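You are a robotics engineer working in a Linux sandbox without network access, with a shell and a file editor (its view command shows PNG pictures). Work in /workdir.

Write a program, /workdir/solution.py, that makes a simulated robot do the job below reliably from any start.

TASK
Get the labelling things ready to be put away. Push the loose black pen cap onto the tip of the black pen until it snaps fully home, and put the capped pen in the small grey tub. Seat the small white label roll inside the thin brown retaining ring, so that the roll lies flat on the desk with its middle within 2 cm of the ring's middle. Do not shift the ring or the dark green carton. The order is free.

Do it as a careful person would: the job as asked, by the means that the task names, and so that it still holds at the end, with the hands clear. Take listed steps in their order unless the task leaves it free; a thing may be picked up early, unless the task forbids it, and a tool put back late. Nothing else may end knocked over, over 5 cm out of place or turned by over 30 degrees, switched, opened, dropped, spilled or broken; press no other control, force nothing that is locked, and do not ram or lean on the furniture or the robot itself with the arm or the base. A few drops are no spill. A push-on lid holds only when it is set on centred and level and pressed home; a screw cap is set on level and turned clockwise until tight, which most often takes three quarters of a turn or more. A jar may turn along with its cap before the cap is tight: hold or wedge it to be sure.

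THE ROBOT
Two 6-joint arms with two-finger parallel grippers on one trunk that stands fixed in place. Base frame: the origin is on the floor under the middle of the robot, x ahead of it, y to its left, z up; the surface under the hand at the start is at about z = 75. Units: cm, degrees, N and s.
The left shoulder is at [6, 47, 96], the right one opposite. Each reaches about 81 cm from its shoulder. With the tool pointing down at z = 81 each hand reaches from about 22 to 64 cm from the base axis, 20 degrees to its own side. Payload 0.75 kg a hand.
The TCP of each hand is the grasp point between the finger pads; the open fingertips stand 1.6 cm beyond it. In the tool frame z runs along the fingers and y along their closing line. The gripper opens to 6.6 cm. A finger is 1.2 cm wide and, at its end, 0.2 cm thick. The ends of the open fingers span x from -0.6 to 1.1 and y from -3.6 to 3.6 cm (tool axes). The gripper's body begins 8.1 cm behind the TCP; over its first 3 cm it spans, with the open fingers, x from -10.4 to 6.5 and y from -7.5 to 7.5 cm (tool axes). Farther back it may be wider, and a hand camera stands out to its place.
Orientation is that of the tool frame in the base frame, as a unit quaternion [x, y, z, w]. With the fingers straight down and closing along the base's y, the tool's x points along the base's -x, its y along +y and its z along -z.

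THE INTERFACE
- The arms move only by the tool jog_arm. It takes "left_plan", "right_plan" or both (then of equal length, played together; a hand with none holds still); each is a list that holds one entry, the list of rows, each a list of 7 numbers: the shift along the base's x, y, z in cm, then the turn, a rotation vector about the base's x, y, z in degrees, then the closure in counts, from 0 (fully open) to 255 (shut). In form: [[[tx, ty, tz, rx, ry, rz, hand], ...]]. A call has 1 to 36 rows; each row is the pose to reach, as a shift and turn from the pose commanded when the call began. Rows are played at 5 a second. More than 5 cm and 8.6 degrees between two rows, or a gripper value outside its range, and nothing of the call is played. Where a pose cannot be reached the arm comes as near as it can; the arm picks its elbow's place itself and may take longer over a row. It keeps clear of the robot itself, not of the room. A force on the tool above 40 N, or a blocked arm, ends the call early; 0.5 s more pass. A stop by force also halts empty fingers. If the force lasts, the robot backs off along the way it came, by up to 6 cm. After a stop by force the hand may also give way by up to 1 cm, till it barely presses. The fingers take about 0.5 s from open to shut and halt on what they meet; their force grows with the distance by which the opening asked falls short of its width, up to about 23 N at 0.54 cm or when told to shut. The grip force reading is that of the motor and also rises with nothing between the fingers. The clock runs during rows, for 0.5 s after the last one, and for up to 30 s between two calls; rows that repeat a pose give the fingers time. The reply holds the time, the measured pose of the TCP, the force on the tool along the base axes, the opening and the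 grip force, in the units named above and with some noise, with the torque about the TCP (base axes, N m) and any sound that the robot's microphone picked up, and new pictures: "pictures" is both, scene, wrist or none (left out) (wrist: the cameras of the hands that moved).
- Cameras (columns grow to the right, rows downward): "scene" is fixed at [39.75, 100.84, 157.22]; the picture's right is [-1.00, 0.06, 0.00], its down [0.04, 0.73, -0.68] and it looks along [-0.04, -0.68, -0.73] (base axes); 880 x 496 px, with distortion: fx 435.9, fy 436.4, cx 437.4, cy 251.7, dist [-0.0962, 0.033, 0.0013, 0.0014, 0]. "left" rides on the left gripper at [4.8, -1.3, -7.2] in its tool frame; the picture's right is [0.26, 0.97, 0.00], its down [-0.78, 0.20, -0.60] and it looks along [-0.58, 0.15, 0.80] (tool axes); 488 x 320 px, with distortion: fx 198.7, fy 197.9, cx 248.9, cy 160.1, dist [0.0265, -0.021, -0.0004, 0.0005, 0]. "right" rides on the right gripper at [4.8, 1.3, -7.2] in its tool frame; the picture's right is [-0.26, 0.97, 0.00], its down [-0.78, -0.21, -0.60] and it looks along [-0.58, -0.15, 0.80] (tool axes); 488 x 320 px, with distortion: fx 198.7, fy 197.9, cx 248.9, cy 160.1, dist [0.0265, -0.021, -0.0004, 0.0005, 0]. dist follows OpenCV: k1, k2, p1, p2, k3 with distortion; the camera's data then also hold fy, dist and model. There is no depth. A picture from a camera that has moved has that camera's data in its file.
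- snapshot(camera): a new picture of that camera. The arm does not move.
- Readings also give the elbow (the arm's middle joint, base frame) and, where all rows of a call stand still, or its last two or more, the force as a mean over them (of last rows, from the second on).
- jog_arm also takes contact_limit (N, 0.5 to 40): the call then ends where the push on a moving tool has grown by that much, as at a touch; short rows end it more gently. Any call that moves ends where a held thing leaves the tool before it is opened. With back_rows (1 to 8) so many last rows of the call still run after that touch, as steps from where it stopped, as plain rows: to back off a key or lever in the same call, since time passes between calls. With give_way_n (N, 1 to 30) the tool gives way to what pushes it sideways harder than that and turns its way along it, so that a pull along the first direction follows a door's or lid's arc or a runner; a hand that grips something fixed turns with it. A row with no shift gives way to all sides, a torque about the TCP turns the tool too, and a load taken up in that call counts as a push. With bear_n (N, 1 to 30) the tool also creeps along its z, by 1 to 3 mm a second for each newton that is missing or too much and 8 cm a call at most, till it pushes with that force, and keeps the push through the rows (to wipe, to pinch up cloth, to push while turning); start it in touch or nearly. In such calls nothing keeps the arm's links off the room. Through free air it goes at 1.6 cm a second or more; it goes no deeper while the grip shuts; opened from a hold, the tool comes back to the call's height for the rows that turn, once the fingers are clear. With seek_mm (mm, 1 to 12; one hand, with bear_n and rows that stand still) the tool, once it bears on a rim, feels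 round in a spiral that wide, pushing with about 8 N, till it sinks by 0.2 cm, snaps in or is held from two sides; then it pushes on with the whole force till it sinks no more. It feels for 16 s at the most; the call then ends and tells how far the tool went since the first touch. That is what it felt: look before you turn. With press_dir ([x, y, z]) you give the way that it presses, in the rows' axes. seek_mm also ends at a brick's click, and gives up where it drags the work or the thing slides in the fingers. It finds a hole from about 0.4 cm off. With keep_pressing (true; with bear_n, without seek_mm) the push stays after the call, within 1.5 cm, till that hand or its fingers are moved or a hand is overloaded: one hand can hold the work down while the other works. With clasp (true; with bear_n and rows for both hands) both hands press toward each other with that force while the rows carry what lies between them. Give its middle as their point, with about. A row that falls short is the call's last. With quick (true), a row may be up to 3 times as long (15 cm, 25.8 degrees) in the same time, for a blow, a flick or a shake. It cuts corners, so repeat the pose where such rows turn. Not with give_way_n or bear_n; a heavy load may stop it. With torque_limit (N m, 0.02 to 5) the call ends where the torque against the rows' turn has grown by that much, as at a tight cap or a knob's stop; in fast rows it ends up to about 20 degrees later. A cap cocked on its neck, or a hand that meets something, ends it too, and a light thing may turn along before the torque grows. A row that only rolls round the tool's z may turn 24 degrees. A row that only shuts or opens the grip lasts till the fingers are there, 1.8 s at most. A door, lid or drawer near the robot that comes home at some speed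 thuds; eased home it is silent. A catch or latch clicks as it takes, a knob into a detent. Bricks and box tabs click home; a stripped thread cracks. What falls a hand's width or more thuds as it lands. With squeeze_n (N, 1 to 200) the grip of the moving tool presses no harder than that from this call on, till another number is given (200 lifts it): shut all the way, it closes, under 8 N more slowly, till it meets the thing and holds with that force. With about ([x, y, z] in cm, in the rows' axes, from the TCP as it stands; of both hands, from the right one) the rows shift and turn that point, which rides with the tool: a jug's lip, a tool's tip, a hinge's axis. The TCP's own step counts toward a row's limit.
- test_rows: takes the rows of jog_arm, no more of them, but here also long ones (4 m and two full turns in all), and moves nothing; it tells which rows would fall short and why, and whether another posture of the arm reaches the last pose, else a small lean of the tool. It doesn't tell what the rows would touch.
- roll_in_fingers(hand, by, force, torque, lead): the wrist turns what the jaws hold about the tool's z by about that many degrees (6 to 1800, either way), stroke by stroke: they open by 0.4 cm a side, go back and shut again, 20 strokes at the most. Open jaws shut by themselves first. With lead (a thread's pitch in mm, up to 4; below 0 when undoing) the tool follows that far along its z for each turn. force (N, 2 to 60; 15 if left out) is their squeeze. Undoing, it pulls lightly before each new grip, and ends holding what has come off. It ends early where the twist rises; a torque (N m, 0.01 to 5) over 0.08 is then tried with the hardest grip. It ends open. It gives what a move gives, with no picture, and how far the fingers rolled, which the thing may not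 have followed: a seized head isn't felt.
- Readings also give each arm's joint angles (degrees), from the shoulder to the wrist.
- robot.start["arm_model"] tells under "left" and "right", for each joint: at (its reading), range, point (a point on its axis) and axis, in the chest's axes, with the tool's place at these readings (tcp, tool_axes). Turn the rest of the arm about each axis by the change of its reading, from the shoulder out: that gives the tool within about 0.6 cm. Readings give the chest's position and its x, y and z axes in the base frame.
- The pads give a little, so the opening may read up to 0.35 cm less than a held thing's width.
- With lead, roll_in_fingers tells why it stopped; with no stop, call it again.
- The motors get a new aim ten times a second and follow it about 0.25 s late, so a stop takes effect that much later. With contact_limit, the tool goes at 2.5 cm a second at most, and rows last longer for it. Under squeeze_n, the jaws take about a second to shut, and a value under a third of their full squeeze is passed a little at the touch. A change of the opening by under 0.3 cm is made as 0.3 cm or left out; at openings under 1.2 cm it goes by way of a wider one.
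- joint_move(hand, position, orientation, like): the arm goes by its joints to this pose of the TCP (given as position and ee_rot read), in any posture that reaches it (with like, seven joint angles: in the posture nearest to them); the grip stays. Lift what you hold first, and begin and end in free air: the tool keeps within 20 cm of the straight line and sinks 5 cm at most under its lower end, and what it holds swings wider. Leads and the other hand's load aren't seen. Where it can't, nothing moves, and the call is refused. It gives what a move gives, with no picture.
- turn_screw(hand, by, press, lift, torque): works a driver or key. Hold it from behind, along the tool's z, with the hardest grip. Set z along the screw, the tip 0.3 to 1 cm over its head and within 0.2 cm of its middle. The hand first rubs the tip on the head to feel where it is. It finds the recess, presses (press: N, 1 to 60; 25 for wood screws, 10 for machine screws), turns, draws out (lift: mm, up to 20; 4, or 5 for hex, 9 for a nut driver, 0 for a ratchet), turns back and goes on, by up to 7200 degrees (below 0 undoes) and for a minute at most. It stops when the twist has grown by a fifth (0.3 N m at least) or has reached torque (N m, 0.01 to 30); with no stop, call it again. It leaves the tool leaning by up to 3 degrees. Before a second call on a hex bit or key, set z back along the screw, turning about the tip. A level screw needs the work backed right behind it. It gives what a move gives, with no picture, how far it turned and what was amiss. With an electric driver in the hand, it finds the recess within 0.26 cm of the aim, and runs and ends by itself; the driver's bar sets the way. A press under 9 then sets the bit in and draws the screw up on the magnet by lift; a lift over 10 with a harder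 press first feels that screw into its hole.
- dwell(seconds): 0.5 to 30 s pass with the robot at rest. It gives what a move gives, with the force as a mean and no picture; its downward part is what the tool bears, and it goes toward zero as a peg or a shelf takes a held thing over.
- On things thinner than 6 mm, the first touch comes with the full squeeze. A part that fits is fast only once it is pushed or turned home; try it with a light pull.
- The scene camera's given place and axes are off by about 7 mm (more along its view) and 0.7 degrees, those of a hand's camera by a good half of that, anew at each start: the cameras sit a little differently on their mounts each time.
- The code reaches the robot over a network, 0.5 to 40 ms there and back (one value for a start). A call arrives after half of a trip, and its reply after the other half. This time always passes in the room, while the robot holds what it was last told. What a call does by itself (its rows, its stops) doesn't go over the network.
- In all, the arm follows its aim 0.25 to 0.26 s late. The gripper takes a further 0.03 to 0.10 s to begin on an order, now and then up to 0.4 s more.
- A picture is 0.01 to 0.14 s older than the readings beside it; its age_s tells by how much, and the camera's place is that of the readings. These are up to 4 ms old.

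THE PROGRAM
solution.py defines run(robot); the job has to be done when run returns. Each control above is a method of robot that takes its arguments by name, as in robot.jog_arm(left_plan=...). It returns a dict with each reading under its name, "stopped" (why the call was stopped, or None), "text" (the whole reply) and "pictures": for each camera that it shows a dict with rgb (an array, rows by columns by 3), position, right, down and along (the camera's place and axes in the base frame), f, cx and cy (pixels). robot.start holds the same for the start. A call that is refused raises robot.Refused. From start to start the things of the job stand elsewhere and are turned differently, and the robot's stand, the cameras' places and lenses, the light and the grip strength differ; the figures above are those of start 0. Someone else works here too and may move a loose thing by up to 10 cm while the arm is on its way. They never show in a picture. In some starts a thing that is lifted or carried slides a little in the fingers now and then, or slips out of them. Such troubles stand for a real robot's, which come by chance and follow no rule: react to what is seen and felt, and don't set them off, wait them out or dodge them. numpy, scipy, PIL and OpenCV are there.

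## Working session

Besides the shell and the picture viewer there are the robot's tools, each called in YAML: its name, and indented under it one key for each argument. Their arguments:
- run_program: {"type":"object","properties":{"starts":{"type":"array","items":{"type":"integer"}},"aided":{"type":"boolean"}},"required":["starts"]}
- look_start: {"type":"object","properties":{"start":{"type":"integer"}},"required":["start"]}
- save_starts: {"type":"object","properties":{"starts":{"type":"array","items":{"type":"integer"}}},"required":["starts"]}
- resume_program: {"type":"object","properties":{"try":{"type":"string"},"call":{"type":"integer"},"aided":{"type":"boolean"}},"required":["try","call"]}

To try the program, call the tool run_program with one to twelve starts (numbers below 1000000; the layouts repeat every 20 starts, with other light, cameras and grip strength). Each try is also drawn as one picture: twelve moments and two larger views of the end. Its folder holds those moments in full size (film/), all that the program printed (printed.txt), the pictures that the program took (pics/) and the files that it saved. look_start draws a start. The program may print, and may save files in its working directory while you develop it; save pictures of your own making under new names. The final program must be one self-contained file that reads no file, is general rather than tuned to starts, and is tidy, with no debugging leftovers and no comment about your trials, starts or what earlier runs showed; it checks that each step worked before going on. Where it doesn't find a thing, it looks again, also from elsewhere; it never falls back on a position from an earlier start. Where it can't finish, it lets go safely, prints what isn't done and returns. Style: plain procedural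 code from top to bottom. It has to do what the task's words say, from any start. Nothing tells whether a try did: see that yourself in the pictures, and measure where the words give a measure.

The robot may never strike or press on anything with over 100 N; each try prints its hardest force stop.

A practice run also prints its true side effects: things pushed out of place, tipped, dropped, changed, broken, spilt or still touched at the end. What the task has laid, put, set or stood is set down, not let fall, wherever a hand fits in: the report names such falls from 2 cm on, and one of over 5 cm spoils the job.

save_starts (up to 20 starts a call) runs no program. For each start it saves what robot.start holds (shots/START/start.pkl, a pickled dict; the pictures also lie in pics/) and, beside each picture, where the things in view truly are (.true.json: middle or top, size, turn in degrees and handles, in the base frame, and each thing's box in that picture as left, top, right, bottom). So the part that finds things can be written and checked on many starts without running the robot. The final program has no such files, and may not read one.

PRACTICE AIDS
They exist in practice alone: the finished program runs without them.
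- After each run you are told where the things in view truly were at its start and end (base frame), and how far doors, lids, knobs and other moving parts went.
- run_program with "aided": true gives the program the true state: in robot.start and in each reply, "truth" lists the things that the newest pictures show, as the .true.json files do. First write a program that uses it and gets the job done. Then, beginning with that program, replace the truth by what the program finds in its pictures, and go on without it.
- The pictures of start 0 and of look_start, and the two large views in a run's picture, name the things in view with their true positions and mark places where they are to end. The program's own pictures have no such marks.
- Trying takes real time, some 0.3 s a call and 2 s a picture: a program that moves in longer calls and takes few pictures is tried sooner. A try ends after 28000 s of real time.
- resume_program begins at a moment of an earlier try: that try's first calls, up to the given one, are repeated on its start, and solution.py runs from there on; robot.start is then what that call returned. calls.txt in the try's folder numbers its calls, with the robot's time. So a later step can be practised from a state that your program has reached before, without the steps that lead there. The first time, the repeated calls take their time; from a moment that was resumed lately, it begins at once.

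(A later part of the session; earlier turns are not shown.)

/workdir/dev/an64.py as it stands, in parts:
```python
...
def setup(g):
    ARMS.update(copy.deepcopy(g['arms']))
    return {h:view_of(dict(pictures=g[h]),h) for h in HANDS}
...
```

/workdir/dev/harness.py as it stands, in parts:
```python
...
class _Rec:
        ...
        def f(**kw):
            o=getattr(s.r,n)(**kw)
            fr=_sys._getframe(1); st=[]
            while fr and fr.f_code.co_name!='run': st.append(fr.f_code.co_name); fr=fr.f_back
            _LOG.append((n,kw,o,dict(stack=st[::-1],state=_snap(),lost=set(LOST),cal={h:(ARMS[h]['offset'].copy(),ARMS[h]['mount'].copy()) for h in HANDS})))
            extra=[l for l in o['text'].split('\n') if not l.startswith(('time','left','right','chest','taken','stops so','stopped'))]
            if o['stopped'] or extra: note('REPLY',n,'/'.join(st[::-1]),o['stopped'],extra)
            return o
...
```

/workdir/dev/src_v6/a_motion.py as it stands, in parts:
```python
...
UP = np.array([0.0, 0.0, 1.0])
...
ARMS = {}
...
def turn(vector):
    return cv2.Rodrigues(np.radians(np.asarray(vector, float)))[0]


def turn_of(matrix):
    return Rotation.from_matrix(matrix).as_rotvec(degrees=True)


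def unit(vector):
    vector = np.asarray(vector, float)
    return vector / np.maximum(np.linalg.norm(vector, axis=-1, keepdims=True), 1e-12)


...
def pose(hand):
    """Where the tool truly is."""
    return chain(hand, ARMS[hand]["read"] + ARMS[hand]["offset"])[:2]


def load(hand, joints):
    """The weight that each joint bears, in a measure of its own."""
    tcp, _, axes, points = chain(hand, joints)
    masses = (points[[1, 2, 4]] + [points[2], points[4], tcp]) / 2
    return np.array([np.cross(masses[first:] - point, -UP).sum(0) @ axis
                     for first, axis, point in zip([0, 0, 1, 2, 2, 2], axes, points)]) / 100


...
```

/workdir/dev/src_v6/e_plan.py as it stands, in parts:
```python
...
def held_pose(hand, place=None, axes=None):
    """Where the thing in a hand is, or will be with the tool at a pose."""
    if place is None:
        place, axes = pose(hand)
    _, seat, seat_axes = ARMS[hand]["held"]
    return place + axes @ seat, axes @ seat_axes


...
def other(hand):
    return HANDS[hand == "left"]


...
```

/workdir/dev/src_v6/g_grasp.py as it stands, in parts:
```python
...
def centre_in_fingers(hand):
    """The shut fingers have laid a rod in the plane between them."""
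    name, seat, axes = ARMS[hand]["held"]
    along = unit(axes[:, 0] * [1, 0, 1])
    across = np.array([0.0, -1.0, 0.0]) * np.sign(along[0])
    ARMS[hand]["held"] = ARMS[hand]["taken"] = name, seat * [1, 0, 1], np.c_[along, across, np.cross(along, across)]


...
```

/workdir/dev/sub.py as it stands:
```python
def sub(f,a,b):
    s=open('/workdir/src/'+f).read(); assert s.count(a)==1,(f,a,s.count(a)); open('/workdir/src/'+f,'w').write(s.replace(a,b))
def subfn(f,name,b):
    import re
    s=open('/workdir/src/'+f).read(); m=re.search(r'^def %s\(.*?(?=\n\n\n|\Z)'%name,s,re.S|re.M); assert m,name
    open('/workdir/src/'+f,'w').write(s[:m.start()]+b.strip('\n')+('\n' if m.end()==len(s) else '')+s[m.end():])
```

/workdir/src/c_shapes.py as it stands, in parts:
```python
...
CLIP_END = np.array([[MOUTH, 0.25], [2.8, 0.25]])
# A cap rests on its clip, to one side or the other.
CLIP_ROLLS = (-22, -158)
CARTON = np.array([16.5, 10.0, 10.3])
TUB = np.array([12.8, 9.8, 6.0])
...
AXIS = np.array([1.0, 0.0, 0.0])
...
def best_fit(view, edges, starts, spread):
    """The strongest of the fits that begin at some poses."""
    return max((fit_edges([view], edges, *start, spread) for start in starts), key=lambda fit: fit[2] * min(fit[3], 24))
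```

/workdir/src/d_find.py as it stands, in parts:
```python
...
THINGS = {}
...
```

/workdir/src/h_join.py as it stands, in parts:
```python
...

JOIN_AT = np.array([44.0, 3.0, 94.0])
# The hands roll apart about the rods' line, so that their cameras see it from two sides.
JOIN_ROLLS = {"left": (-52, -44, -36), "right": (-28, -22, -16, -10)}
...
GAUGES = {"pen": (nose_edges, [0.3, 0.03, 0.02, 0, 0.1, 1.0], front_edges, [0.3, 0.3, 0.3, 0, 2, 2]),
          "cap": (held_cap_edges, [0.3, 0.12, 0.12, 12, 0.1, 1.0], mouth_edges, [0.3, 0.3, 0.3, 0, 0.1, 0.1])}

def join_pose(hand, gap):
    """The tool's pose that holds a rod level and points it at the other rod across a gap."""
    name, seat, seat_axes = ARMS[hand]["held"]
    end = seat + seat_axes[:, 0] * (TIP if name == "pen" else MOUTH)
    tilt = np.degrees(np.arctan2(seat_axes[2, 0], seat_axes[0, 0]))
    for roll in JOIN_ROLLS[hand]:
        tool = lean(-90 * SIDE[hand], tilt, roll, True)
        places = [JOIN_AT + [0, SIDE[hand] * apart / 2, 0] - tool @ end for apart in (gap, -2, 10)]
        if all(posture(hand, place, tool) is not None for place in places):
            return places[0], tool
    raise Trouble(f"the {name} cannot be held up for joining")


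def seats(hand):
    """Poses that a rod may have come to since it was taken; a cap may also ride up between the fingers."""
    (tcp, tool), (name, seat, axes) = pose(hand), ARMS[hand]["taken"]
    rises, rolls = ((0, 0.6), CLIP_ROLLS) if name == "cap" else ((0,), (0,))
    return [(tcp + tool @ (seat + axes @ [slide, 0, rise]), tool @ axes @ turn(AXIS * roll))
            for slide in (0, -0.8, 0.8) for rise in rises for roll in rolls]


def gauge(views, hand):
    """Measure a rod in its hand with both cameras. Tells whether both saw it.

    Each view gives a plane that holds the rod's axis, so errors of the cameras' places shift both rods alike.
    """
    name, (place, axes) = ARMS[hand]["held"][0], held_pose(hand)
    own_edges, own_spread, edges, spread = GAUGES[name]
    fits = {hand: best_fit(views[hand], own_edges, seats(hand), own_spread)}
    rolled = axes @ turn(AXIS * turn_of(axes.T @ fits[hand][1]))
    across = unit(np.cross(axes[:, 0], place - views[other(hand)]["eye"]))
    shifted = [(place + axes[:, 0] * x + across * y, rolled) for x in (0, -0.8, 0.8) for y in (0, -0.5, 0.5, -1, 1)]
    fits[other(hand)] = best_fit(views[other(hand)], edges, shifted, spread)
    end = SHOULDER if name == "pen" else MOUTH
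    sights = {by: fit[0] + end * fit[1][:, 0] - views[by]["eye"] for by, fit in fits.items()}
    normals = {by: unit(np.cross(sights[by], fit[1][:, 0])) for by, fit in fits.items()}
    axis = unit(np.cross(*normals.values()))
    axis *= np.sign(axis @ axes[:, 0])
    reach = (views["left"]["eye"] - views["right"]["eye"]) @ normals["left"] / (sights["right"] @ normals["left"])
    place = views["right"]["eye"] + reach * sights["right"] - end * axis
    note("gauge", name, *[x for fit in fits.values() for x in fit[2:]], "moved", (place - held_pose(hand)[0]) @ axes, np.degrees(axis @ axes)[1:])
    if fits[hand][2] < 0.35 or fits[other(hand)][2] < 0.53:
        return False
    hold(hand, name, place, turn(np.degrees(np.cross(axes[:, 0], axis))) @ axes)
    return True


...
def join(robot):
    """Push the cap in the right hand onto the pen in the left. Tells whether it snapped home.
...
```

View /workdir/v/a.png

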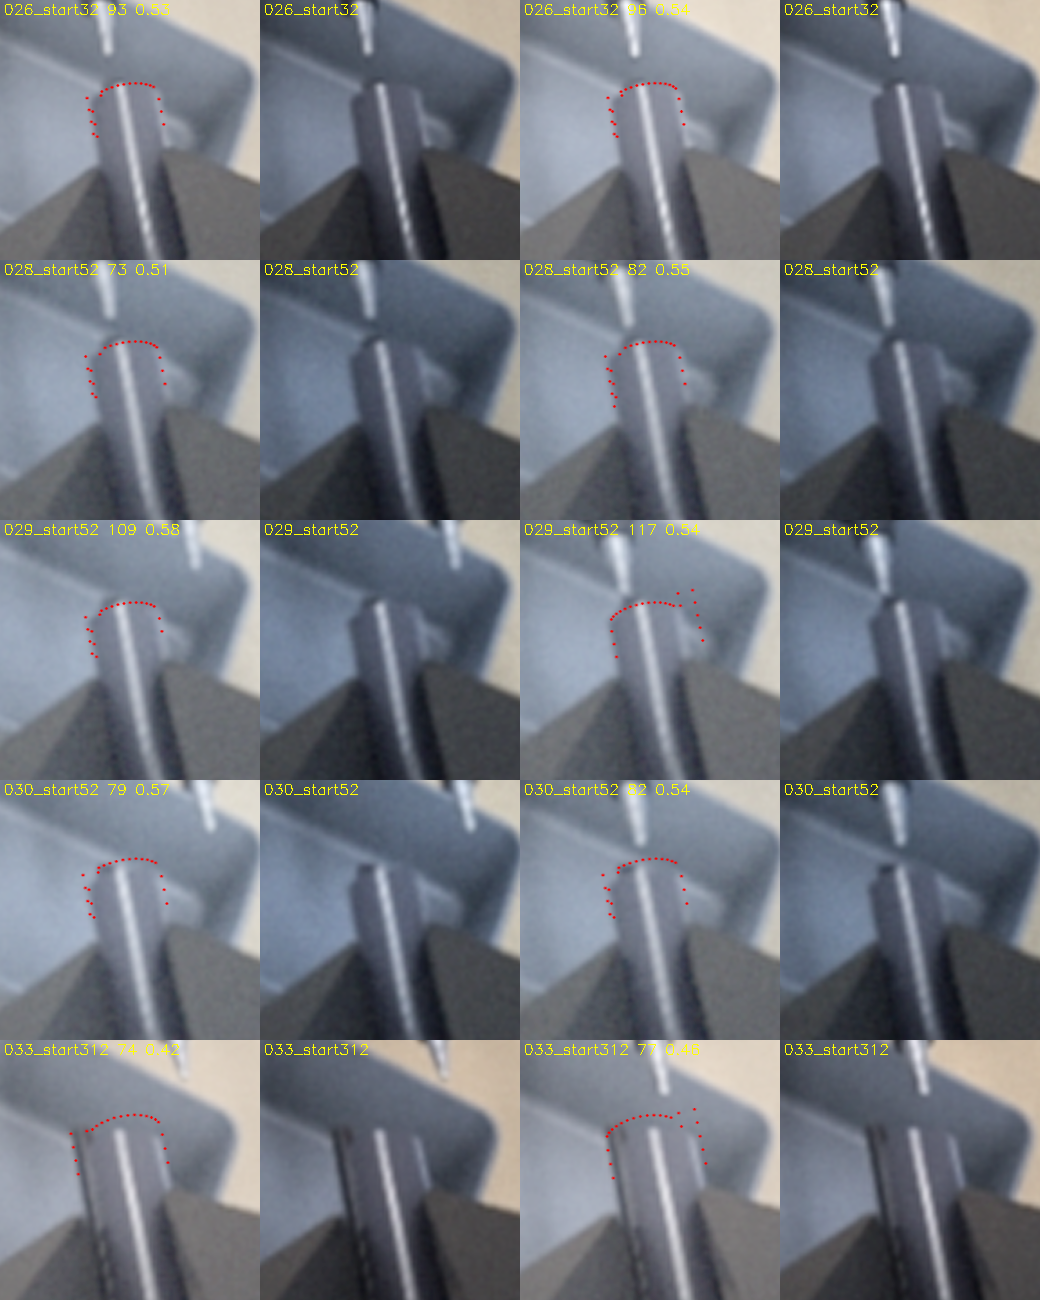

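```bash
cd /workdir/dev; cat > an72.py <<'E'
from an64 import *
import os
rows=[]
for run in sorted({g['run'] for g in G}):
    L=pickle.load(open('/workdir/runs/%s/log.pkl'%run,'rb'))
    last=None;side=None;out=[]
    calls={g['call']:g for g in G if g['run']==run}
    for i,l in enumerate(L):
        A,T=l[3]['state']
        if 'cap' in T and A and not (A['right']['held'] and A['right']['held'][0]=='cap'):
            side='L' if np.cross(UP,T['cap'][1][:,0])@T['cap'][1][:,1]>0 else 'R'; fresh=True
        if i in calls and fresh:
            fresh=False; g=calls[i]; V=setup(g); f=best_fit(V['right'],held_cap_edges,seats('right'),GAUGES['cap'][1])
            p,a=held_pose('right'); s=unit(p+1.8*a[:,0]-V['right']['eye']); q=V['right']['eye']+s*(78-V['right']['eye'][2])/s[2]
            out.append('%s/%s %.2f at %s tub %s d %.1f carton %s'%(side,'L' if (a.T@f[1])[1,1]>0 else 'R',f[2],np.round(q[:2]),np.round(T['tub'][0][:2]),np.linalg.norm((q-T['tub'][0])[:2]),np.round(T['carton'][0][:2])))
    print(run,' | '.join(o if k==0 else o[:8] for k,o in enumerate(out)))
E
python3 an72.py
```

```text
024_start16 L/L 0.75 at [51. 10.] tub [43. 16.] d 9.5 carton [53.  0.]
024_start17 L/L 0.78 at [50. 10.] tub [45. 35.] d 24.7 carton [53.  1.]
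024_start19 L/L 0.76 at [51. 11.] tub [46. 37.] d 26.8 carton [53.  5.]
024_start6 L/L 0.61 at [50. 10.] tub [48. 19.] d 9.2 carton [48.  0.]
025_start1 L/L 0.73 at [50. 11.] tub [44. 25.] d 15.6 carton [48. -0.]
025_start2 L/L 0.58 at [50. 11.] tub [45. 16.] d 6.4 carton [48. -0.]
025_start3 L/L 0.72 at [49. 10.] tub [36. 26.] d 20.5 carton [48.  1.]
025_start4 R/R 0.72 at [50. 10.] tub [34. 23.] d 20.3 carton [48.  0.]
025_start5 L/L 0.67 at [49. 10.] tub [40. 21.] d 14.4 carton [48.  0.]
025_start8 L/L 0.55 at [50. 12.] tub [47. 17.] d 6.7 carton [49. -0.]
026_start25 L/L 0.65 at [50. 12.] tub [40. 20.] d 13.2 carton [48.  0.]
026_start32 L/L 0.53 at [50. 10.] tub [47.  9.] d 3.4 carton [53. -5.]
026_start34 L/L 0.77 at [50. 12.] tub [36. 17.] d 14.6 carton [48.  0.]
026_start35 L/L 0.69 at [49. 12.] tub [42.  9.] d 7.6 carton [48. -5.]
026_start39 L/L 0.65 at [49. 11.] tub [46. 37.] d 26.0 carton [53.  5.]
028_start41 L/L 0.78 at [50. 11.] tub [44. 26.] d 16.0 carton [48. -0.]
028_start43 L/L 0.76 at [50. 11.] tub [36. 26.] d 20.8 carton [48.  0.]
028_start44 L/L 0.75 at [51. 10.] tub [34. 23.] d 20.6 carton [48.  0.]
028_start46 L/R 0.60 at [51. 11.] tub [48. 18.] d 7.9 carton [47.  0.]
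028_start47 L/L 0.71 at [50. 11.] tub [39. 31.] d 23.8 carton [48.  0.]
028_start49 L/L 0.76 at [50. 11.] tub [36. 14.] d 14.6 carton [48. -0.]
028_start50 L/L 0.52 at [50. 11.] tub [47. 18.] d 7.9 carton [54. -5.]
028_start52 L/L 0.51 at [50. 10.] tub [47.  9.] d 3.3 carton [53. -5.]
029_start42 L/L 0.61 at [50. 11.] tub [46. 16.] d 6.4 carton [48.  0.]
029_start45 L/L 0.80 at [49. 10.] tub [40. 20.] d 13.4 carton [48.  0.]
029_start48 L/L 0.67 at [50. 10.] tub [47. 17.] d 8.1 carton [49.  0.] | L/R 0.62
029_start50 L/L 0.65 at [50. 11.] tub [47. 18.] d 7.9 carton [54. -5.]
029_start51 L/L 0.71 at [50. 11.] tub [46. 17.] d 7.3 carton [52.  0.]
029_start52 L/L 0.58 at [50. 10.] tub [47.  9.] d 3.4 carton [53. -5.]
030_start51 L/L 0.66 at [51. 11.] tub [46. 17.] d 7.7 carton [53. -0.]
030_start52 L/L 0.57 at [50. 10.] tub [47.  9.] d 2.9 carton [53. -5.]
030_start53 L/L 0.76 at [49. 11.] tub [41. 30.] d 21.0 carton [48.  1.]
030_start54 L/L 0.70 at [50. 11.] tub [36. 17.] d 15.0 carton [48.  0.]
030_start55 L/L 0.67 at [50. 11.] tub [42.  9.] d 8.1 carton [48. -5.]
030_start56 L/L 0.67 at [49. 10.] tub [43. 16.] d 8.7 carton [53.  0.]
032_start208 R/R 0.65 at [50.  8.] tub [47. 17.] d 9.8 carton [49. -0.] | R/R 0.59 | R/R 0.60
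033_start208 L/L 0.65 at [50. 10.] tub [47. 17.] d 7.7 carton [49. -0.]
033_start310 L/L 0.76 at [50. 10.] tub [47. 18.] d 9.0 carton [54. -5.]
033_start311 L/L 0.66 at [50. 11.] tub [46. 17.] d 7.4 carton [53. -0.]
033_start312 L/L 0.42 at [50. 11.] tub [46.  9.] d 4.3 carton [53. -5.]
033_start313 L/L 0.73 at [50. 12.] tub [41. 30.] d 20.4 carton [48.  1.]
033_start314 L/L 0.78 at [50. 10.] tub [36. 17.] d 15.4 carton [48.  0.]
```

```bash
cd /workdir/dev; python3 - <<'E'
from sub import *
sub('g_grasp.py','''    ARMS[hand]["held"] = ARMS[hand]["taken"] = name, seat * [1, 0, 1], np.c_[along, across, np.cross(along, across)]
''','''    centred = np.c_[along, across, np.cross(along, across)]
    ARMS[hand]["held"] = ARMS[hand]["taken"] = name, seat * [1, 0, 1], centred
    ARMS[hand]["roll"] = turn(AXIS * turn_of(centred.T @ axes))
''')
subfn('h_join.py','seats','''def seats(hand):
    """Poses that a rod may have come to since it was taken; a cap may also ride up between the fingers."""
    (tcp, tool), (name, seat, axes) = pose(hand), ARMS[hand]["taken"]
    return [(tcp + tool @ (seat + axes @ [slide, 0, rise]), tool @ axes @ ARMS[hand]["roll"])
            for slide in (0, -0.8, 0.8) for rise in ((0, 0.6) if name == "cap" else (0,))]
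''')
sub('h_join.py','''    rolled = axes @ turn(AXIS * turn_of(axes.T @ fits[hand][1]))
''','''    rolled = axes @ turn(AXIS * turn_of(axes.T @ fits[hand][1]))
''')
sub('h_join.py','''JOIN_AT = np.array([44.0, 3.0, 94.0])
''','')
sub('h_join.py','''def join_pose(hand, gap):''','''def join_place():
    """Where the rods meet: over the carton, since the cap is hard to tell from the grey tub beside it."""
    aside = np.clip(THINGS["carton"][0][1] - 1, -6, 4)
    return np.array([44 + min(aside, 0) / 4, aside, 94])


def join_pose(hand, gap):''')
sub('h_join.py','''[JOIN_AT + [0,''','''[join_place() + [0,''')
sub('c_shapes.py','''# A cap rests on its clip, to one side or the other.
CLIP_ROLLS = (-22, -158)
''','''# A cap rests on its clip, to one side or the other.
CLIP_ROLLS = (-22, -158)
''')
E
python3 build.py
```

```text
(no output)
```

run_program:
  starts: [312,332,330,322,328,335,331,326]
  aided: true

```text
start 312: the program ran to its end; ended at 256 s after 162 calls; force stops 0; side effects: none; picture: runs/034_start312/film.png
truly, at the start (base frame, cm): gel pen middle [57.0, -0.8, 85.8], turned -90.0 degrees; desk waste tub middle [46.6, 8.9, 78.0], turned 60.0 degrees; small label roll middle [57.9, -31.4, 76.8], turned -64.0 degrees; bare desk strip top [47.7, 8.0, 75.0], turned -90.0 degrees; pen cap middle [52.7, -8.5, 85.7], turned 0.0 degrees; brown rubber band middle [40.7, -26.7, 75.1], turned -89.0 degrees; sealed cragfil carton middle [53.0, -5.0, 80.1], turned -90.0 degrees; near dust flap of the y-series carton middle [61.7, 47.5, 86.7], turned to 142.0 degrees (shut 0.0, open 150.0); ink pad middle [67.0, 62.0, 75.6], turned -90.0 degrees; tester switch middle [69.4, -29.6, 78.9], turned to -12.0 degrees (shut -12.0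, open 12.0); y-series carton tuck flap middle [72.8, 41.1, 95.7], turned to 18.0 degrees (shut 4.0, open 90.0)
truly, at the end (base frame, cm): gel pen middle [45.7, 8.9, 78.1], turned -79.0 degrees; desk waste tub middle [46.8, 9.0, 78.0], turned 59.0 degrees; small label roll middle [40.8, -26.7, 76.8], turned -63.0 degrees; bare desk strip top [47.7, 8.0, 75.0], turned -90.0 degrees; brown rubber band middle [40.7, -26.7, 75.1], turned -89.0 degrees; near dust flap of the y-series carton middle [61.7, 47.5, 86.7], turned to 142.0 degrees (shut 0.0, open 150.0); pen cap middle [52.1, 9.5, 76.4], turned 94.0 degrees; sealed cragfil carton middle [53.1, -4.9, 80.1], turned -90.0 degrees; y-series carton tuck flap middle [72.8, 41.1, 95.7], turned to 18.0 degrees (shut 4.0, open 90.0); tester switch middle [69.4, -29.6, 78.9], turned to -12.0 degrees (shut -12.0, open 12.0); y-series carton lid middle [72.8, 41.0, 90.4], turned to 100.0 degrees (shut 0.0, open 175.0); sponge middle [67.0, -45.0, 76.6]; lot k pouch middle [72.1, 32.3, 77.2]; lot k pouch middle [72.0, 32.4, 76.3]; lot k pouch middle [71.7, 32.3, 75.4]; test key middle [74.8, -29.6, 78.8], slid to -0.0 (shut 0.0, open 0.2)
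truly, parts that move: near dust flap of the y-series carton turns from 0 (shut) to 150 (open) degrees: 142 at the start, 142 to 142 on the way, 142 at the end; tester switch turns from -12 (shut) to 12 (open) degrees: -12 at the start, -12 to -12 on the way, -12 at the end; y-series carton tuck flap turns from 4 (shut) to 90 (open) degrees: 18 at the start, 18 to 18 on the way, 18 at the end; y-series carton lid turns from 0 (shut) to 175 (open) degrees: 100 at the start, 100 to 100 on the way, 100 at the end; test key slides from 0 (shut) to 2 (open) mm: -0 at the start, -0 to -0 on the way, -0 at the end; contact bar turns from 0 (shut) to 110 (open) degrees: 110 at the start, 110 to 110 on the way, 110 at the end
done: cap the pen
done: put the pen in the tub
done: seat the roll in the ring

start 332: the program ran to its end; ended at 260 s after 167 calls; force stops 0; side effects: none; picture: runs/034_start332/film.png
truly, at the start (base frame, cm): gel pen middle [57.0, -0.8, 85.8], turned -90.0 degrees; desk waste tub middle [46.6, 8.9, 78.0], turned 60.0 degrees; small label roll middle [57.9, -31.4, 76.8], turned -64.0 degrees; pen cap middle [52.7, -8.5, 85.7], turned 0.0 degrees; near dust flap of the y-series carton middle [61.7, 47.5, 86.7], turned to 142.0 degrees (shut 0.0, open 150.0); brown rubber band middle [40.7, -26.7, 75.1], turned -89.0 degrees; sealed cragfil carton middle [53.0, -5.0, 80.1], turned -90.0 degrees; ink pad middle [67.0, 62.0, 75.6], turned -90.0 degrees; y-series carton tuck flap middle [72.8, 41.1, 95.7], turned to 18.0 degrees (shut 4.0, open 90.0)
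truly, at the end (base frame, cm): gel pen middle [45.5, 8.8, 77.9], turned -81.0 degrees; desk waste tub middle [46.6, 8.9, 78.0], turned 60.0 degrees; small label roll middle [40.7, -26.8, 76.8], turned -61.0 degrees; bare desk strip top [47.7, 8.0, 75.0], turned -90.0 degrees; brown rubber band middle [40.7, -26.7, 75.1], turned -89.0 degrees; near dust flap of the y-series carton middle [61.7, 47.5, 86.7], turned to 142.0 degrees (shut 0.0, open 150.0); pen cap middle [51.9, 9.6, 76.2], turned 75.0 degrees; sealed cragfil carton middle [53.0, -5.0, 80.1], turned -90.0 degrees; tester switch middle [69.4, -29.6, 78.9], turned to -12.0 degrees (shut -12.0, open 12.0); y-series carton tuck flap middle [72.8, 41.1, 95.7], turned to 18.0 degrees (shut 4.0, open 90.0); y-series carton lid middle [72.8, 41.0, 90.4], turned to 100.0 degrees (shut 0.0, open 175.0); sponge middle [67.0, -45.0, 76.6]; test key middle [74.8, -29.6, 78.8], slid to -0.0 (shut 0.0, open 0.2); protective film middle [71.9, 17.4, 75.6], its own corners [[63.4, 20.4, 75.6], [63.9, 13.5, 75.6], [79.6, 14.6, 75.6], [79.1, 21.5, 75.6]], 100% lying open; filmed phone screen middle [71.5, 17.5, 75.4], turned -86.0 degrees; screen tester middle [76.0, -24.0, 77.4], turned -90.0 degrees
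truly, parts that move: near dust flap of the y-series carton turns from 0 (shut) to 150 (open) degrees: 142 at the start, 142 to 142 on the way, 142 at the end; y-series carton tuck flap turns from 4 (shut) to 90 (open) degrees: 18 at the start, 18 to 18 on the way, 18 at the end; y-series carton lid turns from 0 (shut) to 175 (open) degrees: 100 at the start, 100 to 100 on the way, 100 at the end; tester switch turns from -12 (shut) to 12 (open) degrees: -12 at the start, -12 to -12 on the way, -12 at the end; test key slides from 0 (shut) to 2 (open) mm: -0 at the start, -0 to -0 on the way, -0 at the end; contact bar turns from 0 (shut) to 110 (open) degrees: 110 at the start, 110 to 110 on the way, 110 at the end
done: cap the pen
done: put the pen in the tub
done: seat the roll in the ring

start 330: the program ran to its end; ended at 257 s after 181 calls; force stops 0; side effects: none; picture: runs/034_start330/film.png
truly, at the start (base frame, cm): gel pen middle [57.0, -0.8, 85.8], turned -90.0 degrees; desk waste tub middle [46.5, 18.0, 78.0], turned -118.0 degrees; small label roll middle [58.0, -28.2, 76.8], turned 114.0 degrees; bare desk strip top [47.7, 8.0, 75.0], turned -90.0 degrees; brown rubber band middle [42.1, -39.5, 75.1], turned -89.0 degrees; pen cap middle [52.7, -8.5, 85.7], turned 0.0 degrees; sealed cragfil carton middle [53.0, -5.0, 80.1], turned -90.0 degrees; tester switch middle [69.4, -29.6, 78.9], turned to -12.0 degrees (shut -12.0, open 12.0); sponge middle [67.0, -45.0, 76.6]; test key middle [74.8, -29.6, 78.8], slid to -0.0 (shut 0.0, open 0.2); screen tester middle [76.0, -24.0, 77.4], turned -90.0 degrees; microfibre cloth middle [64.4, -61.3, 75.1], its own corners [[57.5, -54.8, 75.1], [58.1, -67.6, 75.2], [70.9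, -67.6, 75.1], [70.3, -54.8, 75.3]], 100% lying open; bare phone screen middle [71.2, 8.5, 75.4], turned -93.0 degrees
truly, at the end (base frame, cm): gel pen middle [47.1, 17.5, 78.1], turned 35.0 degrees; desk waste tub middle [46.6, 18.5, 78.0], turned -117.0 degrees; small label roll middle [42.1, -39.4, 76.8], turned 116.0 degrees; bare desk strip top [47.7, 8.0, 75.0], turned -90.0 degrees; pen cap middle [44.2, 23.3, 76.4], turned -153.0 degrees; brown rubber band middle [42.1, -39.5, 75.1], turned -89.0 degrees; near dust flap of the y-series carton middle [61.7, 47.5, 86.7], turned to 142.0 degrees (shut 0.0, open 150.0); sealed cragfil carton middle [53.1, -5.4, 80.1], turned -92.0 degrees; tester switch middle [69.4, -29.6, 78.9], turned to -12.0 degrees (shut -12.0, open 12.0); y-series carton tuck flap middle [72.8, 41.1, 95.7], turned to 18.0 degrees (shut 4.0, open 90.0); y-series carton lid middle [72.8, 41.0, 90.4], turned to 100.0 degrees (shut 0.0, open 175.0); sponge middle [67.0, -45.0, 76.6]; lot k pouch middle [72.1, 32.3, 77.2]; lot k pouch middle [72.0, 32.4, 76.3]; lot k pouch middle [71.7, 32.3, 75.4]; test key middle [74.8, -29.6, 78.8], slid to -0.0 (shut 0.0, open 0.2)
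truly, parts that move: tester switch turns from -12 (shut) to 12 (open) degrees: -12 at the start, -12 to -12 on the way, -12 at the end; test key slides from 0 (shut) to 2 (open) mm: -0 at the start, -0 to -0 on the way, -0 at the end; near dust flap of the y-series carton turns from 0 (shut) to 150 (open) degrees: 142 at the start, 142 to 142 on the way, 142 at the end; y-series carton tuck flap turns from 4 (shut) to 90 (open) degrees: 18 at the start, 18 to 18 on the way, 18 at the end; y-series carton lid turns from 0 (shut) to 175 (open) degrees: 100 at the start, 100 to 100 on the way, 100 at the end; contact bar turns from 0 (shut) to 110 (open) degrees: 110 at the start, 110 to 110 on the way, 110 at the end
done: cap the pen
done: put the pen in the tub
done: seat the roll in the ring

start 322: the program ran to its end; ended at 244 s after 171 calls; force stops 0; side effects: none; picture: runs/034_start322/film.png
truly, at the start (base frame, cm): gel pen middle [52.0, 4.2, 85.8], turned -90.0 degrees; desk waste tub middle [45.6, 15.8, 78.0], turned 42.0 degrees; small label roll middle [52.2, -23.3, 76.8], turned -53.0 degrees; bare desk strip top [42.7, 13.0, 75.0], turned -90.0 degrees; pen cap middle [47.7, -3.5, 85.7], turned 0.0 degrees; sealed cragfil carton middle [48.0, 0.0, 80.1], turned -90.0 degrees; brown rubber band middle [39.5, -30.1, 75.1], turned -89.0 degrees; bare phone screen middle [66.2, 13.5, 75.4], turned -93.0 degrees; silicone work mat middle [67.5, 13.0, 75.1], turned -89.0 degrees; protective film middle [66.9, 22.5, 75.6], its own corners [[58.4, 25.4, 75.6], [58.9, 18.5, 75.6], [74.6, 19.6, 75.6], [74.1, 26.5, 75.6]], 100% lying open; filmed phone screen middle [66.5, 22.5, 75.4], turned -86.0 degrees; lot h pouch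 middle [67.1, 3.2, 75.6]; tester switch middle [64.4, -24.6, 78.9], turned to -12.0 degrees (shut -12.0, open 12.0)
truly, at the end (base frame, cm): gel pen middle [45.5, 16.8, 77.9], turned -168.0 degrees; desk waste tub middle [45.6, 15.8, 78.0], turned 42.0 degrees; small label roll middle [39.5, -30.2, 76.8], turned -43.0 degrees; bare desk strip top [42.7, 13.0, 75.0], turned -90.0 degrees; brown rubber band middle [39.5, -30.1, 75.1], turned -89.0 degrees; near dust flap of the y-series carton middle [56.7, 52.5, 86.7], turned to 142.0 degrees (shut 0.0, open 150.0); tester switch middle [64.4, -24.6, 78.9], turned to -12.0 degrees (shut -12.0, open 12.0); pen cap middle [46.2, 10.4, 76.2], turned -14.0 degrees; sponge middle [62.0, -40.0, 76.6]; y-series carton tuck flap middle [67.8, 46.1, 95.7], turned to 18.0 degrees (shut 4.0, open 90.0); y-series carton lid middle [67.8, 46.0, 90.4], turned to 100.0 degrees (shut 0.0, open 175.0); lot k pouch middle [67.1, 37.4, 77.2]; test key middle [69.8, -24.6, 78.8], slid to -0.0 (shut 0.0, open 0.2); lot k pouch middle [66.9, 37.4, 76.3]; protective film middle [66.9, 22.5, 75.6], its own corners [[58.4, 25.4, 75.6], [58.9, 18.5, 75.6], [74.6, 19.6, 75.6], [74.1, 26.5, 75.6]], 100% lying open; filmed phone screen middle [66.5, 22.5, 75.4], turned -86.0 degrees
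truly, parts that move: tester switch turns from -12 (shut) to 12 (open) degrees: -12 at the start, -12 to -12 on the way, -12 at the end; near dust flap of the y-series carton turns from 0 (shut) to 150 (open) degrees: 142 at the start, 142 to 142 on the way, 142 at the end; y-series carton tuck flap turns from 4 (shut) to 90 (open) degrees: 18 at the start, 18 to 18 on the way, 18 at the end; y-series carton lid turns from 0 (shut) to 175 (open) degrees: 100 at the start, 100 to 100 on the way, 100 at the end; test key slides from 0 (shut) to 2 (open) mm: -0 at the start, -0 to -0 on the way, -0 at the end; contact bar turns from 0 (shut) to 110 (open) degrees: 110 at the start, 110 to 110 on the way, 110 at the end
done: cap the pen
done: put the pen in the tub
done: seat the roll in the ring

start 328: the program ran to its end; ended at 236 s after 163 calls; force stops 0; side effects: none; picture: runs/034_start328/film.png
truly, at the start (base frame, cm): gel pen middle [52.0, 4.2, 85.8], turned -90.0 degrees; desk waste tub middle [45.8, 17.4, 78.0], turned -38.0 degrees; small label roll middle [40.4, -13.5, 76.8], turned -50.0 degrees; bare desk strip top [42.7, 13.0, 75.0], turned -90.0 degrees; pen cap middle [47.7, -3.5, 85.7], turned 0.0 degrees; brown rubber band middle [36.2, -25.7, 75.1], turned -89.0 degrees; sealed cragfil carton middle [48.0, 0.0, 80.1], turned -90.0 degrees; tester switch middle [64.4, -24.6, 78.9], turned to -12.0 degrees (shut -12.0, open 12.0)
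truly, at the end (base frame, cm): gel pen middle [46.8, 17.7, 77.9], turned 112.0 degrees; desk waste tub middle [45.8, 17.4, 78.0], turned -38.0 degrees; small label roll middle [36.2, -25.7, 76.8], turned -47.0 degrees; bare desk strip top [42.7, 13.0, 75.0], turned -90.0 degrees; brown rubber band middle [36.2, -25.7, 75.1], turned -89.0 degrees; pen cap middle [40.7, 15.9, 76.2], turned -94.0 degrees; tester switch middle [64.4, -24.6, 78.9], turned to -12.0 degrees (shut -12.0, open 12.0); near dust flap of the y-series carton middle [56.7, 52.5, 86.7], turned to 142.0 degrees (shut 0.0, open 150.0); sponge middle [62.0, -40.0, 76.6]; y-series carton tuck flap middle [67.8, 46.1, 95.7], turned to 18.0 degrees (shut 4.0, open 90.0); y-series carton lid middle [67.8, 46.0, 90.4], turned to 100.0 degrees (shut 0.0, open 175.0); test key middle [69.8, -24.6, 78.8], slid to -0.0 (shut 0.0, open 0.2); lot k pouch middle [67.1, 37.3, 77.2]; lot k pouch middle [67.0, 37.4, 76.3]; protective film middle [66.9, 22.4, 75.6], its own corners [[58.4, 25.4, 75.6], [58.9, 18.5, 75.6], [74.6, 19.6, 75.6], [74.1, 26.5, 75.6]], 100% lying open; filmed phone screen middle [66.5, 22.5, 75.4], turned -86.0 degrees
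truly, parts that move: tester switch turns from -12 (shut) to 12 (open) degrees: -12 at the start, -12 to -12 on the way, -12 at the end; y-series carton tuck flap turns from 4 (shut) to 90 (open) degrees: 18 at the start, 18 to 18 on the way, 18 at the end; near dust flap of the y-series carton turns from 0 (shut) to 150 (open) degrees: 142 at the start, 142 to 142 on the way, 142 at the end; y-series carton lid turns from 0 (shut) to 175 (open) degrees: 100 at the start, 100 to 100 on the way, 100 at the end; test key slides from 0 (shut) to 2 (open) mm: -0 at the start, -0 to -0 on the way, -0 at the end; contact bar turns from 0 (shut) to 110 (open) degrees: 110 at the start, 110 to 110 on the way, 110 at the end
done: cap the pen
done: put the pen in the tub
done: seat the roll in the ring

start 335: the program ran to its end; ended at 257 s after 154 calls; force stops 2, the hardest at 40 N; side effects: pen/cap is still touched; picture: runs/034_start335/film.png
truly, at the start (base frame, cm): gel pen middle [52.0, -0.8, 85.8], turned -90.0 degrees; desk waste tub middle [42.0, 9.3, 78.0], turned -159.0 degrees; small label roll middle [50.0, -28.0, 76.8], turned -90.0 degrees; bare desk strip top [42.7, 8.0, 75.0], turned -90.0 degrees; pen cap middle [47.7, -8.5, 85.7], turned 0.0 degrees; near dust flap of the y-series carton middle [56.7, 47.5, 86.7], turned to 142.0 degrees (shut 0.0, open 150.0); brown rubber band middle [34.1, -29.0, 75.1], turned -91.0 degrees; ink pad middle [62.0, 62.0, 75.6], turned -90.0 degrees; sealed cragfil carton middle [48.0, -5.0, 80.1], turned -90.0 degrees; y-series carton tuck flap middle [67.8, 41.1, 95.7], turned to 18.0 degrees (shut 4.0, open 90.0); rubber stamp middle [71.0, 62.0, 78.9], turned -90.0 degrees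; y-series carton lid middle [67.8, 41.0, 90.4], turned to 100.0 degrees (shut 0.0, open 175.0); tester switch middle [64.4, -29.6, 78.9], turned to -12.0 degrees (shut -12.0, open 12.0); tuck-top y-series carton middle [68.0, 47.0, 80.1], turned -92.0 degrees; test key middle [69.8, -29.6, 78.8], slid to -0.0 (shut 0.0, open 0.2)
truly, at the end (base frame, cm): gel pen middle [47.9, -2.9, 85.8], turned -106.0 degrees; desk waste tub middle [42.0, 9.3, 78.0], turned -159.0 degrees; small label roll middle [50.0, -28.0, 76.8], turned -90.0 degrees; pen cap middle [42.1, -29.3, 89.9], turned -1.0 degrees; brown rubber band middle [34.1, -29.0, 75.1], turned -91.0 degrees; near dust flap of the y-series carton middle [56.7, 47.5, 86.7], turned to 142.0 degrees (shut 0.0, open 150.0); tester switch middle [64.4, -29.6, 78.9], turned to -12.0 degrees (shut -12.0, open 12.0); y-series carton tuck flap middle [67.8, 41.1, 95.7], turned to 18.0 degrees (shut 4.0, open 90.0); sealed cragfil carton middle [47.9, -5.0, 80.1], turned -90.0 degrees; y-series carton lid middle [67.8, 41.0, 90.4], turned to 100.0 degrees (shut 0.0, open 175.0); sponge middle [62.0, -45.0, 76.6]; test key middle [69.8, -29.6, 78.8], slid to -0.0 (shut 0.0, open 0.2); lot k pouch middle [67.1, 32.3, 77.2]; lot k pouch middle [67.0, 32.4, 76.3]; lot k pouch middle [66.7, 32.3, 75.4]; screen tester middle [71.0, -24.0, 77.4], turned -90.0 degrees
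truly, parts that move: near dust flap of the y-series carton turns from 0 (shut) to 150 (open) degrees: 142 at the start, 142 to 142 on the way, 142 at the end; y-series carton tuck flap turns from 4 (shut) to 90 (open) degrees: 18 at the start, 18 to 18 on the way, 18 at the end; y-series carton lid turns from 0 (shut) to 175 (open) degrees: 100 at the start, 100 to 100 on the way, 100 at the end; tester switch turns from -12 (shut) to 12 (open) degrees: -12 at the start, -12 to -12 on the way, -12 at the end; test key slides from 0 (shut) to 2 (open) mm: -0 at the start, -0 to -0 on the way, -0 at the end; contact bar turns from 0 (shut) to 110 (open) degrees: 110 at the start, 110 to 110 on the way, 110 at the end
cap_pen: stopped in row 1 (left hand): the force on the tool passed its limit at 40 N (the readings are from after the stop); the commanded pose is now the measured one
cap_pen: stopped in row 1 (left hand): the force on the tool passed its limit at 40 N (the readings are from after the stop); the commanded pose is now the measured one
cap_pen: the pen cannot be held up for joining
cap_pen: the pen cannot be held up for joining
cap_pen: the pen cannot be held up for joining
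empty_hands: there is no place to lay the cap
empty_hands: there is no place to lay the cap
empty_hands: there is no place to lay the cap
empty_hands: there is no place to lay the cap
empty_hands: there is no place to lay the cap
empty_hands: there is no place to lay the cap
empty_hands: there is no place to lay the cap
empty_hands: there is no place to lay the cap
empty_hands: there is no place to lay the cap
empty_hands: there is no place to lay the cap
NOT DONE: cap the pen
NOT DONE: put the pen in the tub
NOT DONE: seat the roll in the ring

start 331: the program ran to its end; ended at 269 s after 185 calls; force stops 0; side effects: none; picture: runs/034_start331/film.png
truly, at the start (base frame, cm): gel pen middle [57.0, 4.2, 85.8], turned -90.0 degrees; desk waste tub middle [46.2, 17.3, 78.0], turned -40.0 degrees; small label roll middle [56.0, -11.4, 76.8], turned -13.0 degrees; bare desk strip top [47.7, 13.0, 75.0], turned -90.0 degrees; near dust flap of the y-series carton middle [61.7, 52.5, 86.7], turned to 142.0 degrees (shut 0.0, open 150.0); ink pad middle [67.0, 67.0, 75.6], turned -90.0 degrees; pen cap middle [52.7, -3.5, 85.7], turned 0.0 degrees; sealed cragfil carton middle [53.0, 0.0, 80.1], turned -90.0 degrees; rubber stamp middle [76.0, 67.0, 78.9], turned -90.0 degrees; y-series carton tuck flap middle [72.8, 46.1, 95.7], turned to 18.0 degrees (shut 4.0, open 90.0); y-series carton lid middle [72.8, 46.0, 90.4], turned to 100.0 degrees (shut 0.0, open 175.0); tuck-top y-series carton middle [73.0, 52.0, 80.1], turned -92.0 degrees
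truly, at the end (base frame, cm): gel pen middle [47.0, 17.6, 78.2], turned 110.0 degrees; desk waste tub middle [45.9, 17.3, 78.0], turned -40.0 degrees; small label roll middle [50.6, -32.0, 76.8], turned -20.0 degrees; bare desk strip top [47.7, 13.0, 75.0], turned -90.0 degrees; brown rubber band middle [50.5, -31.9, 75.1], turned -89.0 degrees; pen cap middle [40.7, 16.1, 76.4], turned -79.0 degrees; near dust flap of the y-series carton middle [61.7, 52.5, 86.7], turned to 142.0 degrees (shut 0.0, open 150.0); tester switch middle [69.4, -24.6, 78.9], turned to -12.0 degrees (shut -12.0, open 12.0); sponge middle [67.0, -40.0, 76.6]; y-series carton tuck flap middle [72.8, 46.1, 95.7], turned to 18.0 degrees (shut 4.0, open 90.0); y-series carton lid middle [72.8, 46.0, 90.4], turned to 100.0 degrees (shut 0.0, open 175.0); sealed cragfil carton middle [53.0, -0.1, 80.1], turned -91.0 degrees; lot k pouch middle [72.1, 37.3, 77.2]; test key middle [74.8, -24.6, 78.8], slid to -0.0 (shut 0.0, open 0.2); lot k pouch middle [72.0, 37.4, 76.3]; protective film middle [71.9, 22.4, 75.6], its own corners [[63.4, 25.4, 75.6], [63.9, 18.5, 75.6], [79.6, 19.6, 75.6], [79.1, 26.5, 75.6]], 100% lying open
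truly, parts that move: near dust flap of the y-series carton turns from 0 (shut) to 150 (open) degrees: 142 at the start, 142 to 142 on the way, 142 at the end; y-series carton tuck flap turns from 4 (shut) to 90 (open) degrees: 18 at the start, 18 to 18 on the way, 18 at the end; y-series carton lid turns from 0 (shut) to 175 (open) degrees: 100 at the start, 100 to 100 on the way, 100 at the end; tester switch turns from -12 (shut) to 12 (open) degrees: -12 at the start, -12 to -12 on the way, -12 at the end; test key slides from 0 (shut) to 2 (open) mm: -0 at the start, -0 to -0 on the way, -0 at the end; contact bar turns from 0 (shut) to 110 (open) degrees: 110 at the start, 110 to 110 on the way, 110 at the end
done: cap the pen
done: put the pen in the tub
done: seat the roll in the ring

start 326: the program ran to its end; ended at 270 s after 172 calls; force stops 0; side effects: none; picture: runs/034_start326/film.png
truly, at the start (base frame, cm): gel pen middle [52.0, 4.2, 85.8], turned -90.0 degrees; desk waste tub middle [48.3, 18.4, 78.0], turned -94.0 degrees; small label roll middle [51.5, -17.8, 76.8], turned 113.0 degrees; bare desk strip top [42.7, 13.0, 75.0], turned -90.0 degrees; pen cap middle [47.7, -3.5, 85.7], turned 0.0 degrees; brown rubber band middle [37.3, -27.2, 75.1], turned -89.0 degrees; sealed cragfil carton middle [48.0, 0.0, 80.1], turned -90.0 degrees; tester switch middle [64.4, -24.6, 78.9], turned to -12.0 degrees (shut -12.0, open 12.0)
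truly, at the end (base frame, cm): gel pen middle [48.9, 18.8, 77.9], turned 125.0 degrees; desk waste tub middle [48.0, 18.2, 78.0], turned -94.0 degrees; small label roll middle [37.3, -27.3, 76.8], turned 113.0 degrees; bare desk strip top [42.7, 13.0, 75.0], turned -90.0 degrees; brown rubber band middle [37.3, -27.2, 75.1], turned -89.0 degrees; pen cap middle [43.5, 15.3, 76.2], turned -78.0 degrees; near dust flap of the y-series carton middle [56.7, 52.5, 86.7], turned to 142.0 degrees (shut 0.0, open 150.0); tester switch middle [64.4, -24.6, 78.9], turned to -12.0 degrees (shut -12.0, open 12.0); sponge middle [62.0, -40.0, 76.6]; y-series carton tuck flap middle [67.8, 46.1, 95.7], turned to 18.0 degrees (shut 4.0, open 90.0); y-series carton lid middle [67.8, 46.0, 90.4], turned to 100.0 degrees (shut 0.0, open 175.0); lot k pouch middle [67.1, 37.4, 77.2]; lot k pouch middle [66.9, 37.4, 76.3]; test key middle [69.8, -24.6, 78.8], slid to -0.0 (shut 0.0, open 0.2); protective film middle [66.9, 22.5, 75.6], its own corners [[58.4, 25.4, 75.6], [58.9, 18.5, 75.6], [74.6, 19.6, 75.6], [74.1, 26.5, 75.6]], 100% lying open; filmed phone screen middle [66.5, 22.5, 75.4], turned -86.0 degrees
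truly, parts that move: tester switch turns from -12 (shut) to 12 (open) degrees: -12 at the start, -12 to -12 on the way, -12 at the end; near dust flap of the y-series carton turns from 0 (shut) to 150 (open) degrees: 142 at the start, 142 to 142 on the way, 142 at the end; y-series carton tuck flap turns from 4 (shut) to 90 (open) degrees: 18 at the start, 18 to 18 on the way, 18 at the end; y-series carton lid turns from 0 (shut) to 175 (open) degrees: 100 at the start, 100 to 100 on the way, 100 at the end; test key slides from 0 (shut) to 2 (open) mm: -0 at the start, -0 to -0 on the way, -0 at the end; contact bar turns from 0 (shut) to 110 (open) degrees: 110 at the start, 110 to 110 on the way, 110 at the end
done: cap the pen
done: put the pen in the tub
done: seat the roll in the ring
```

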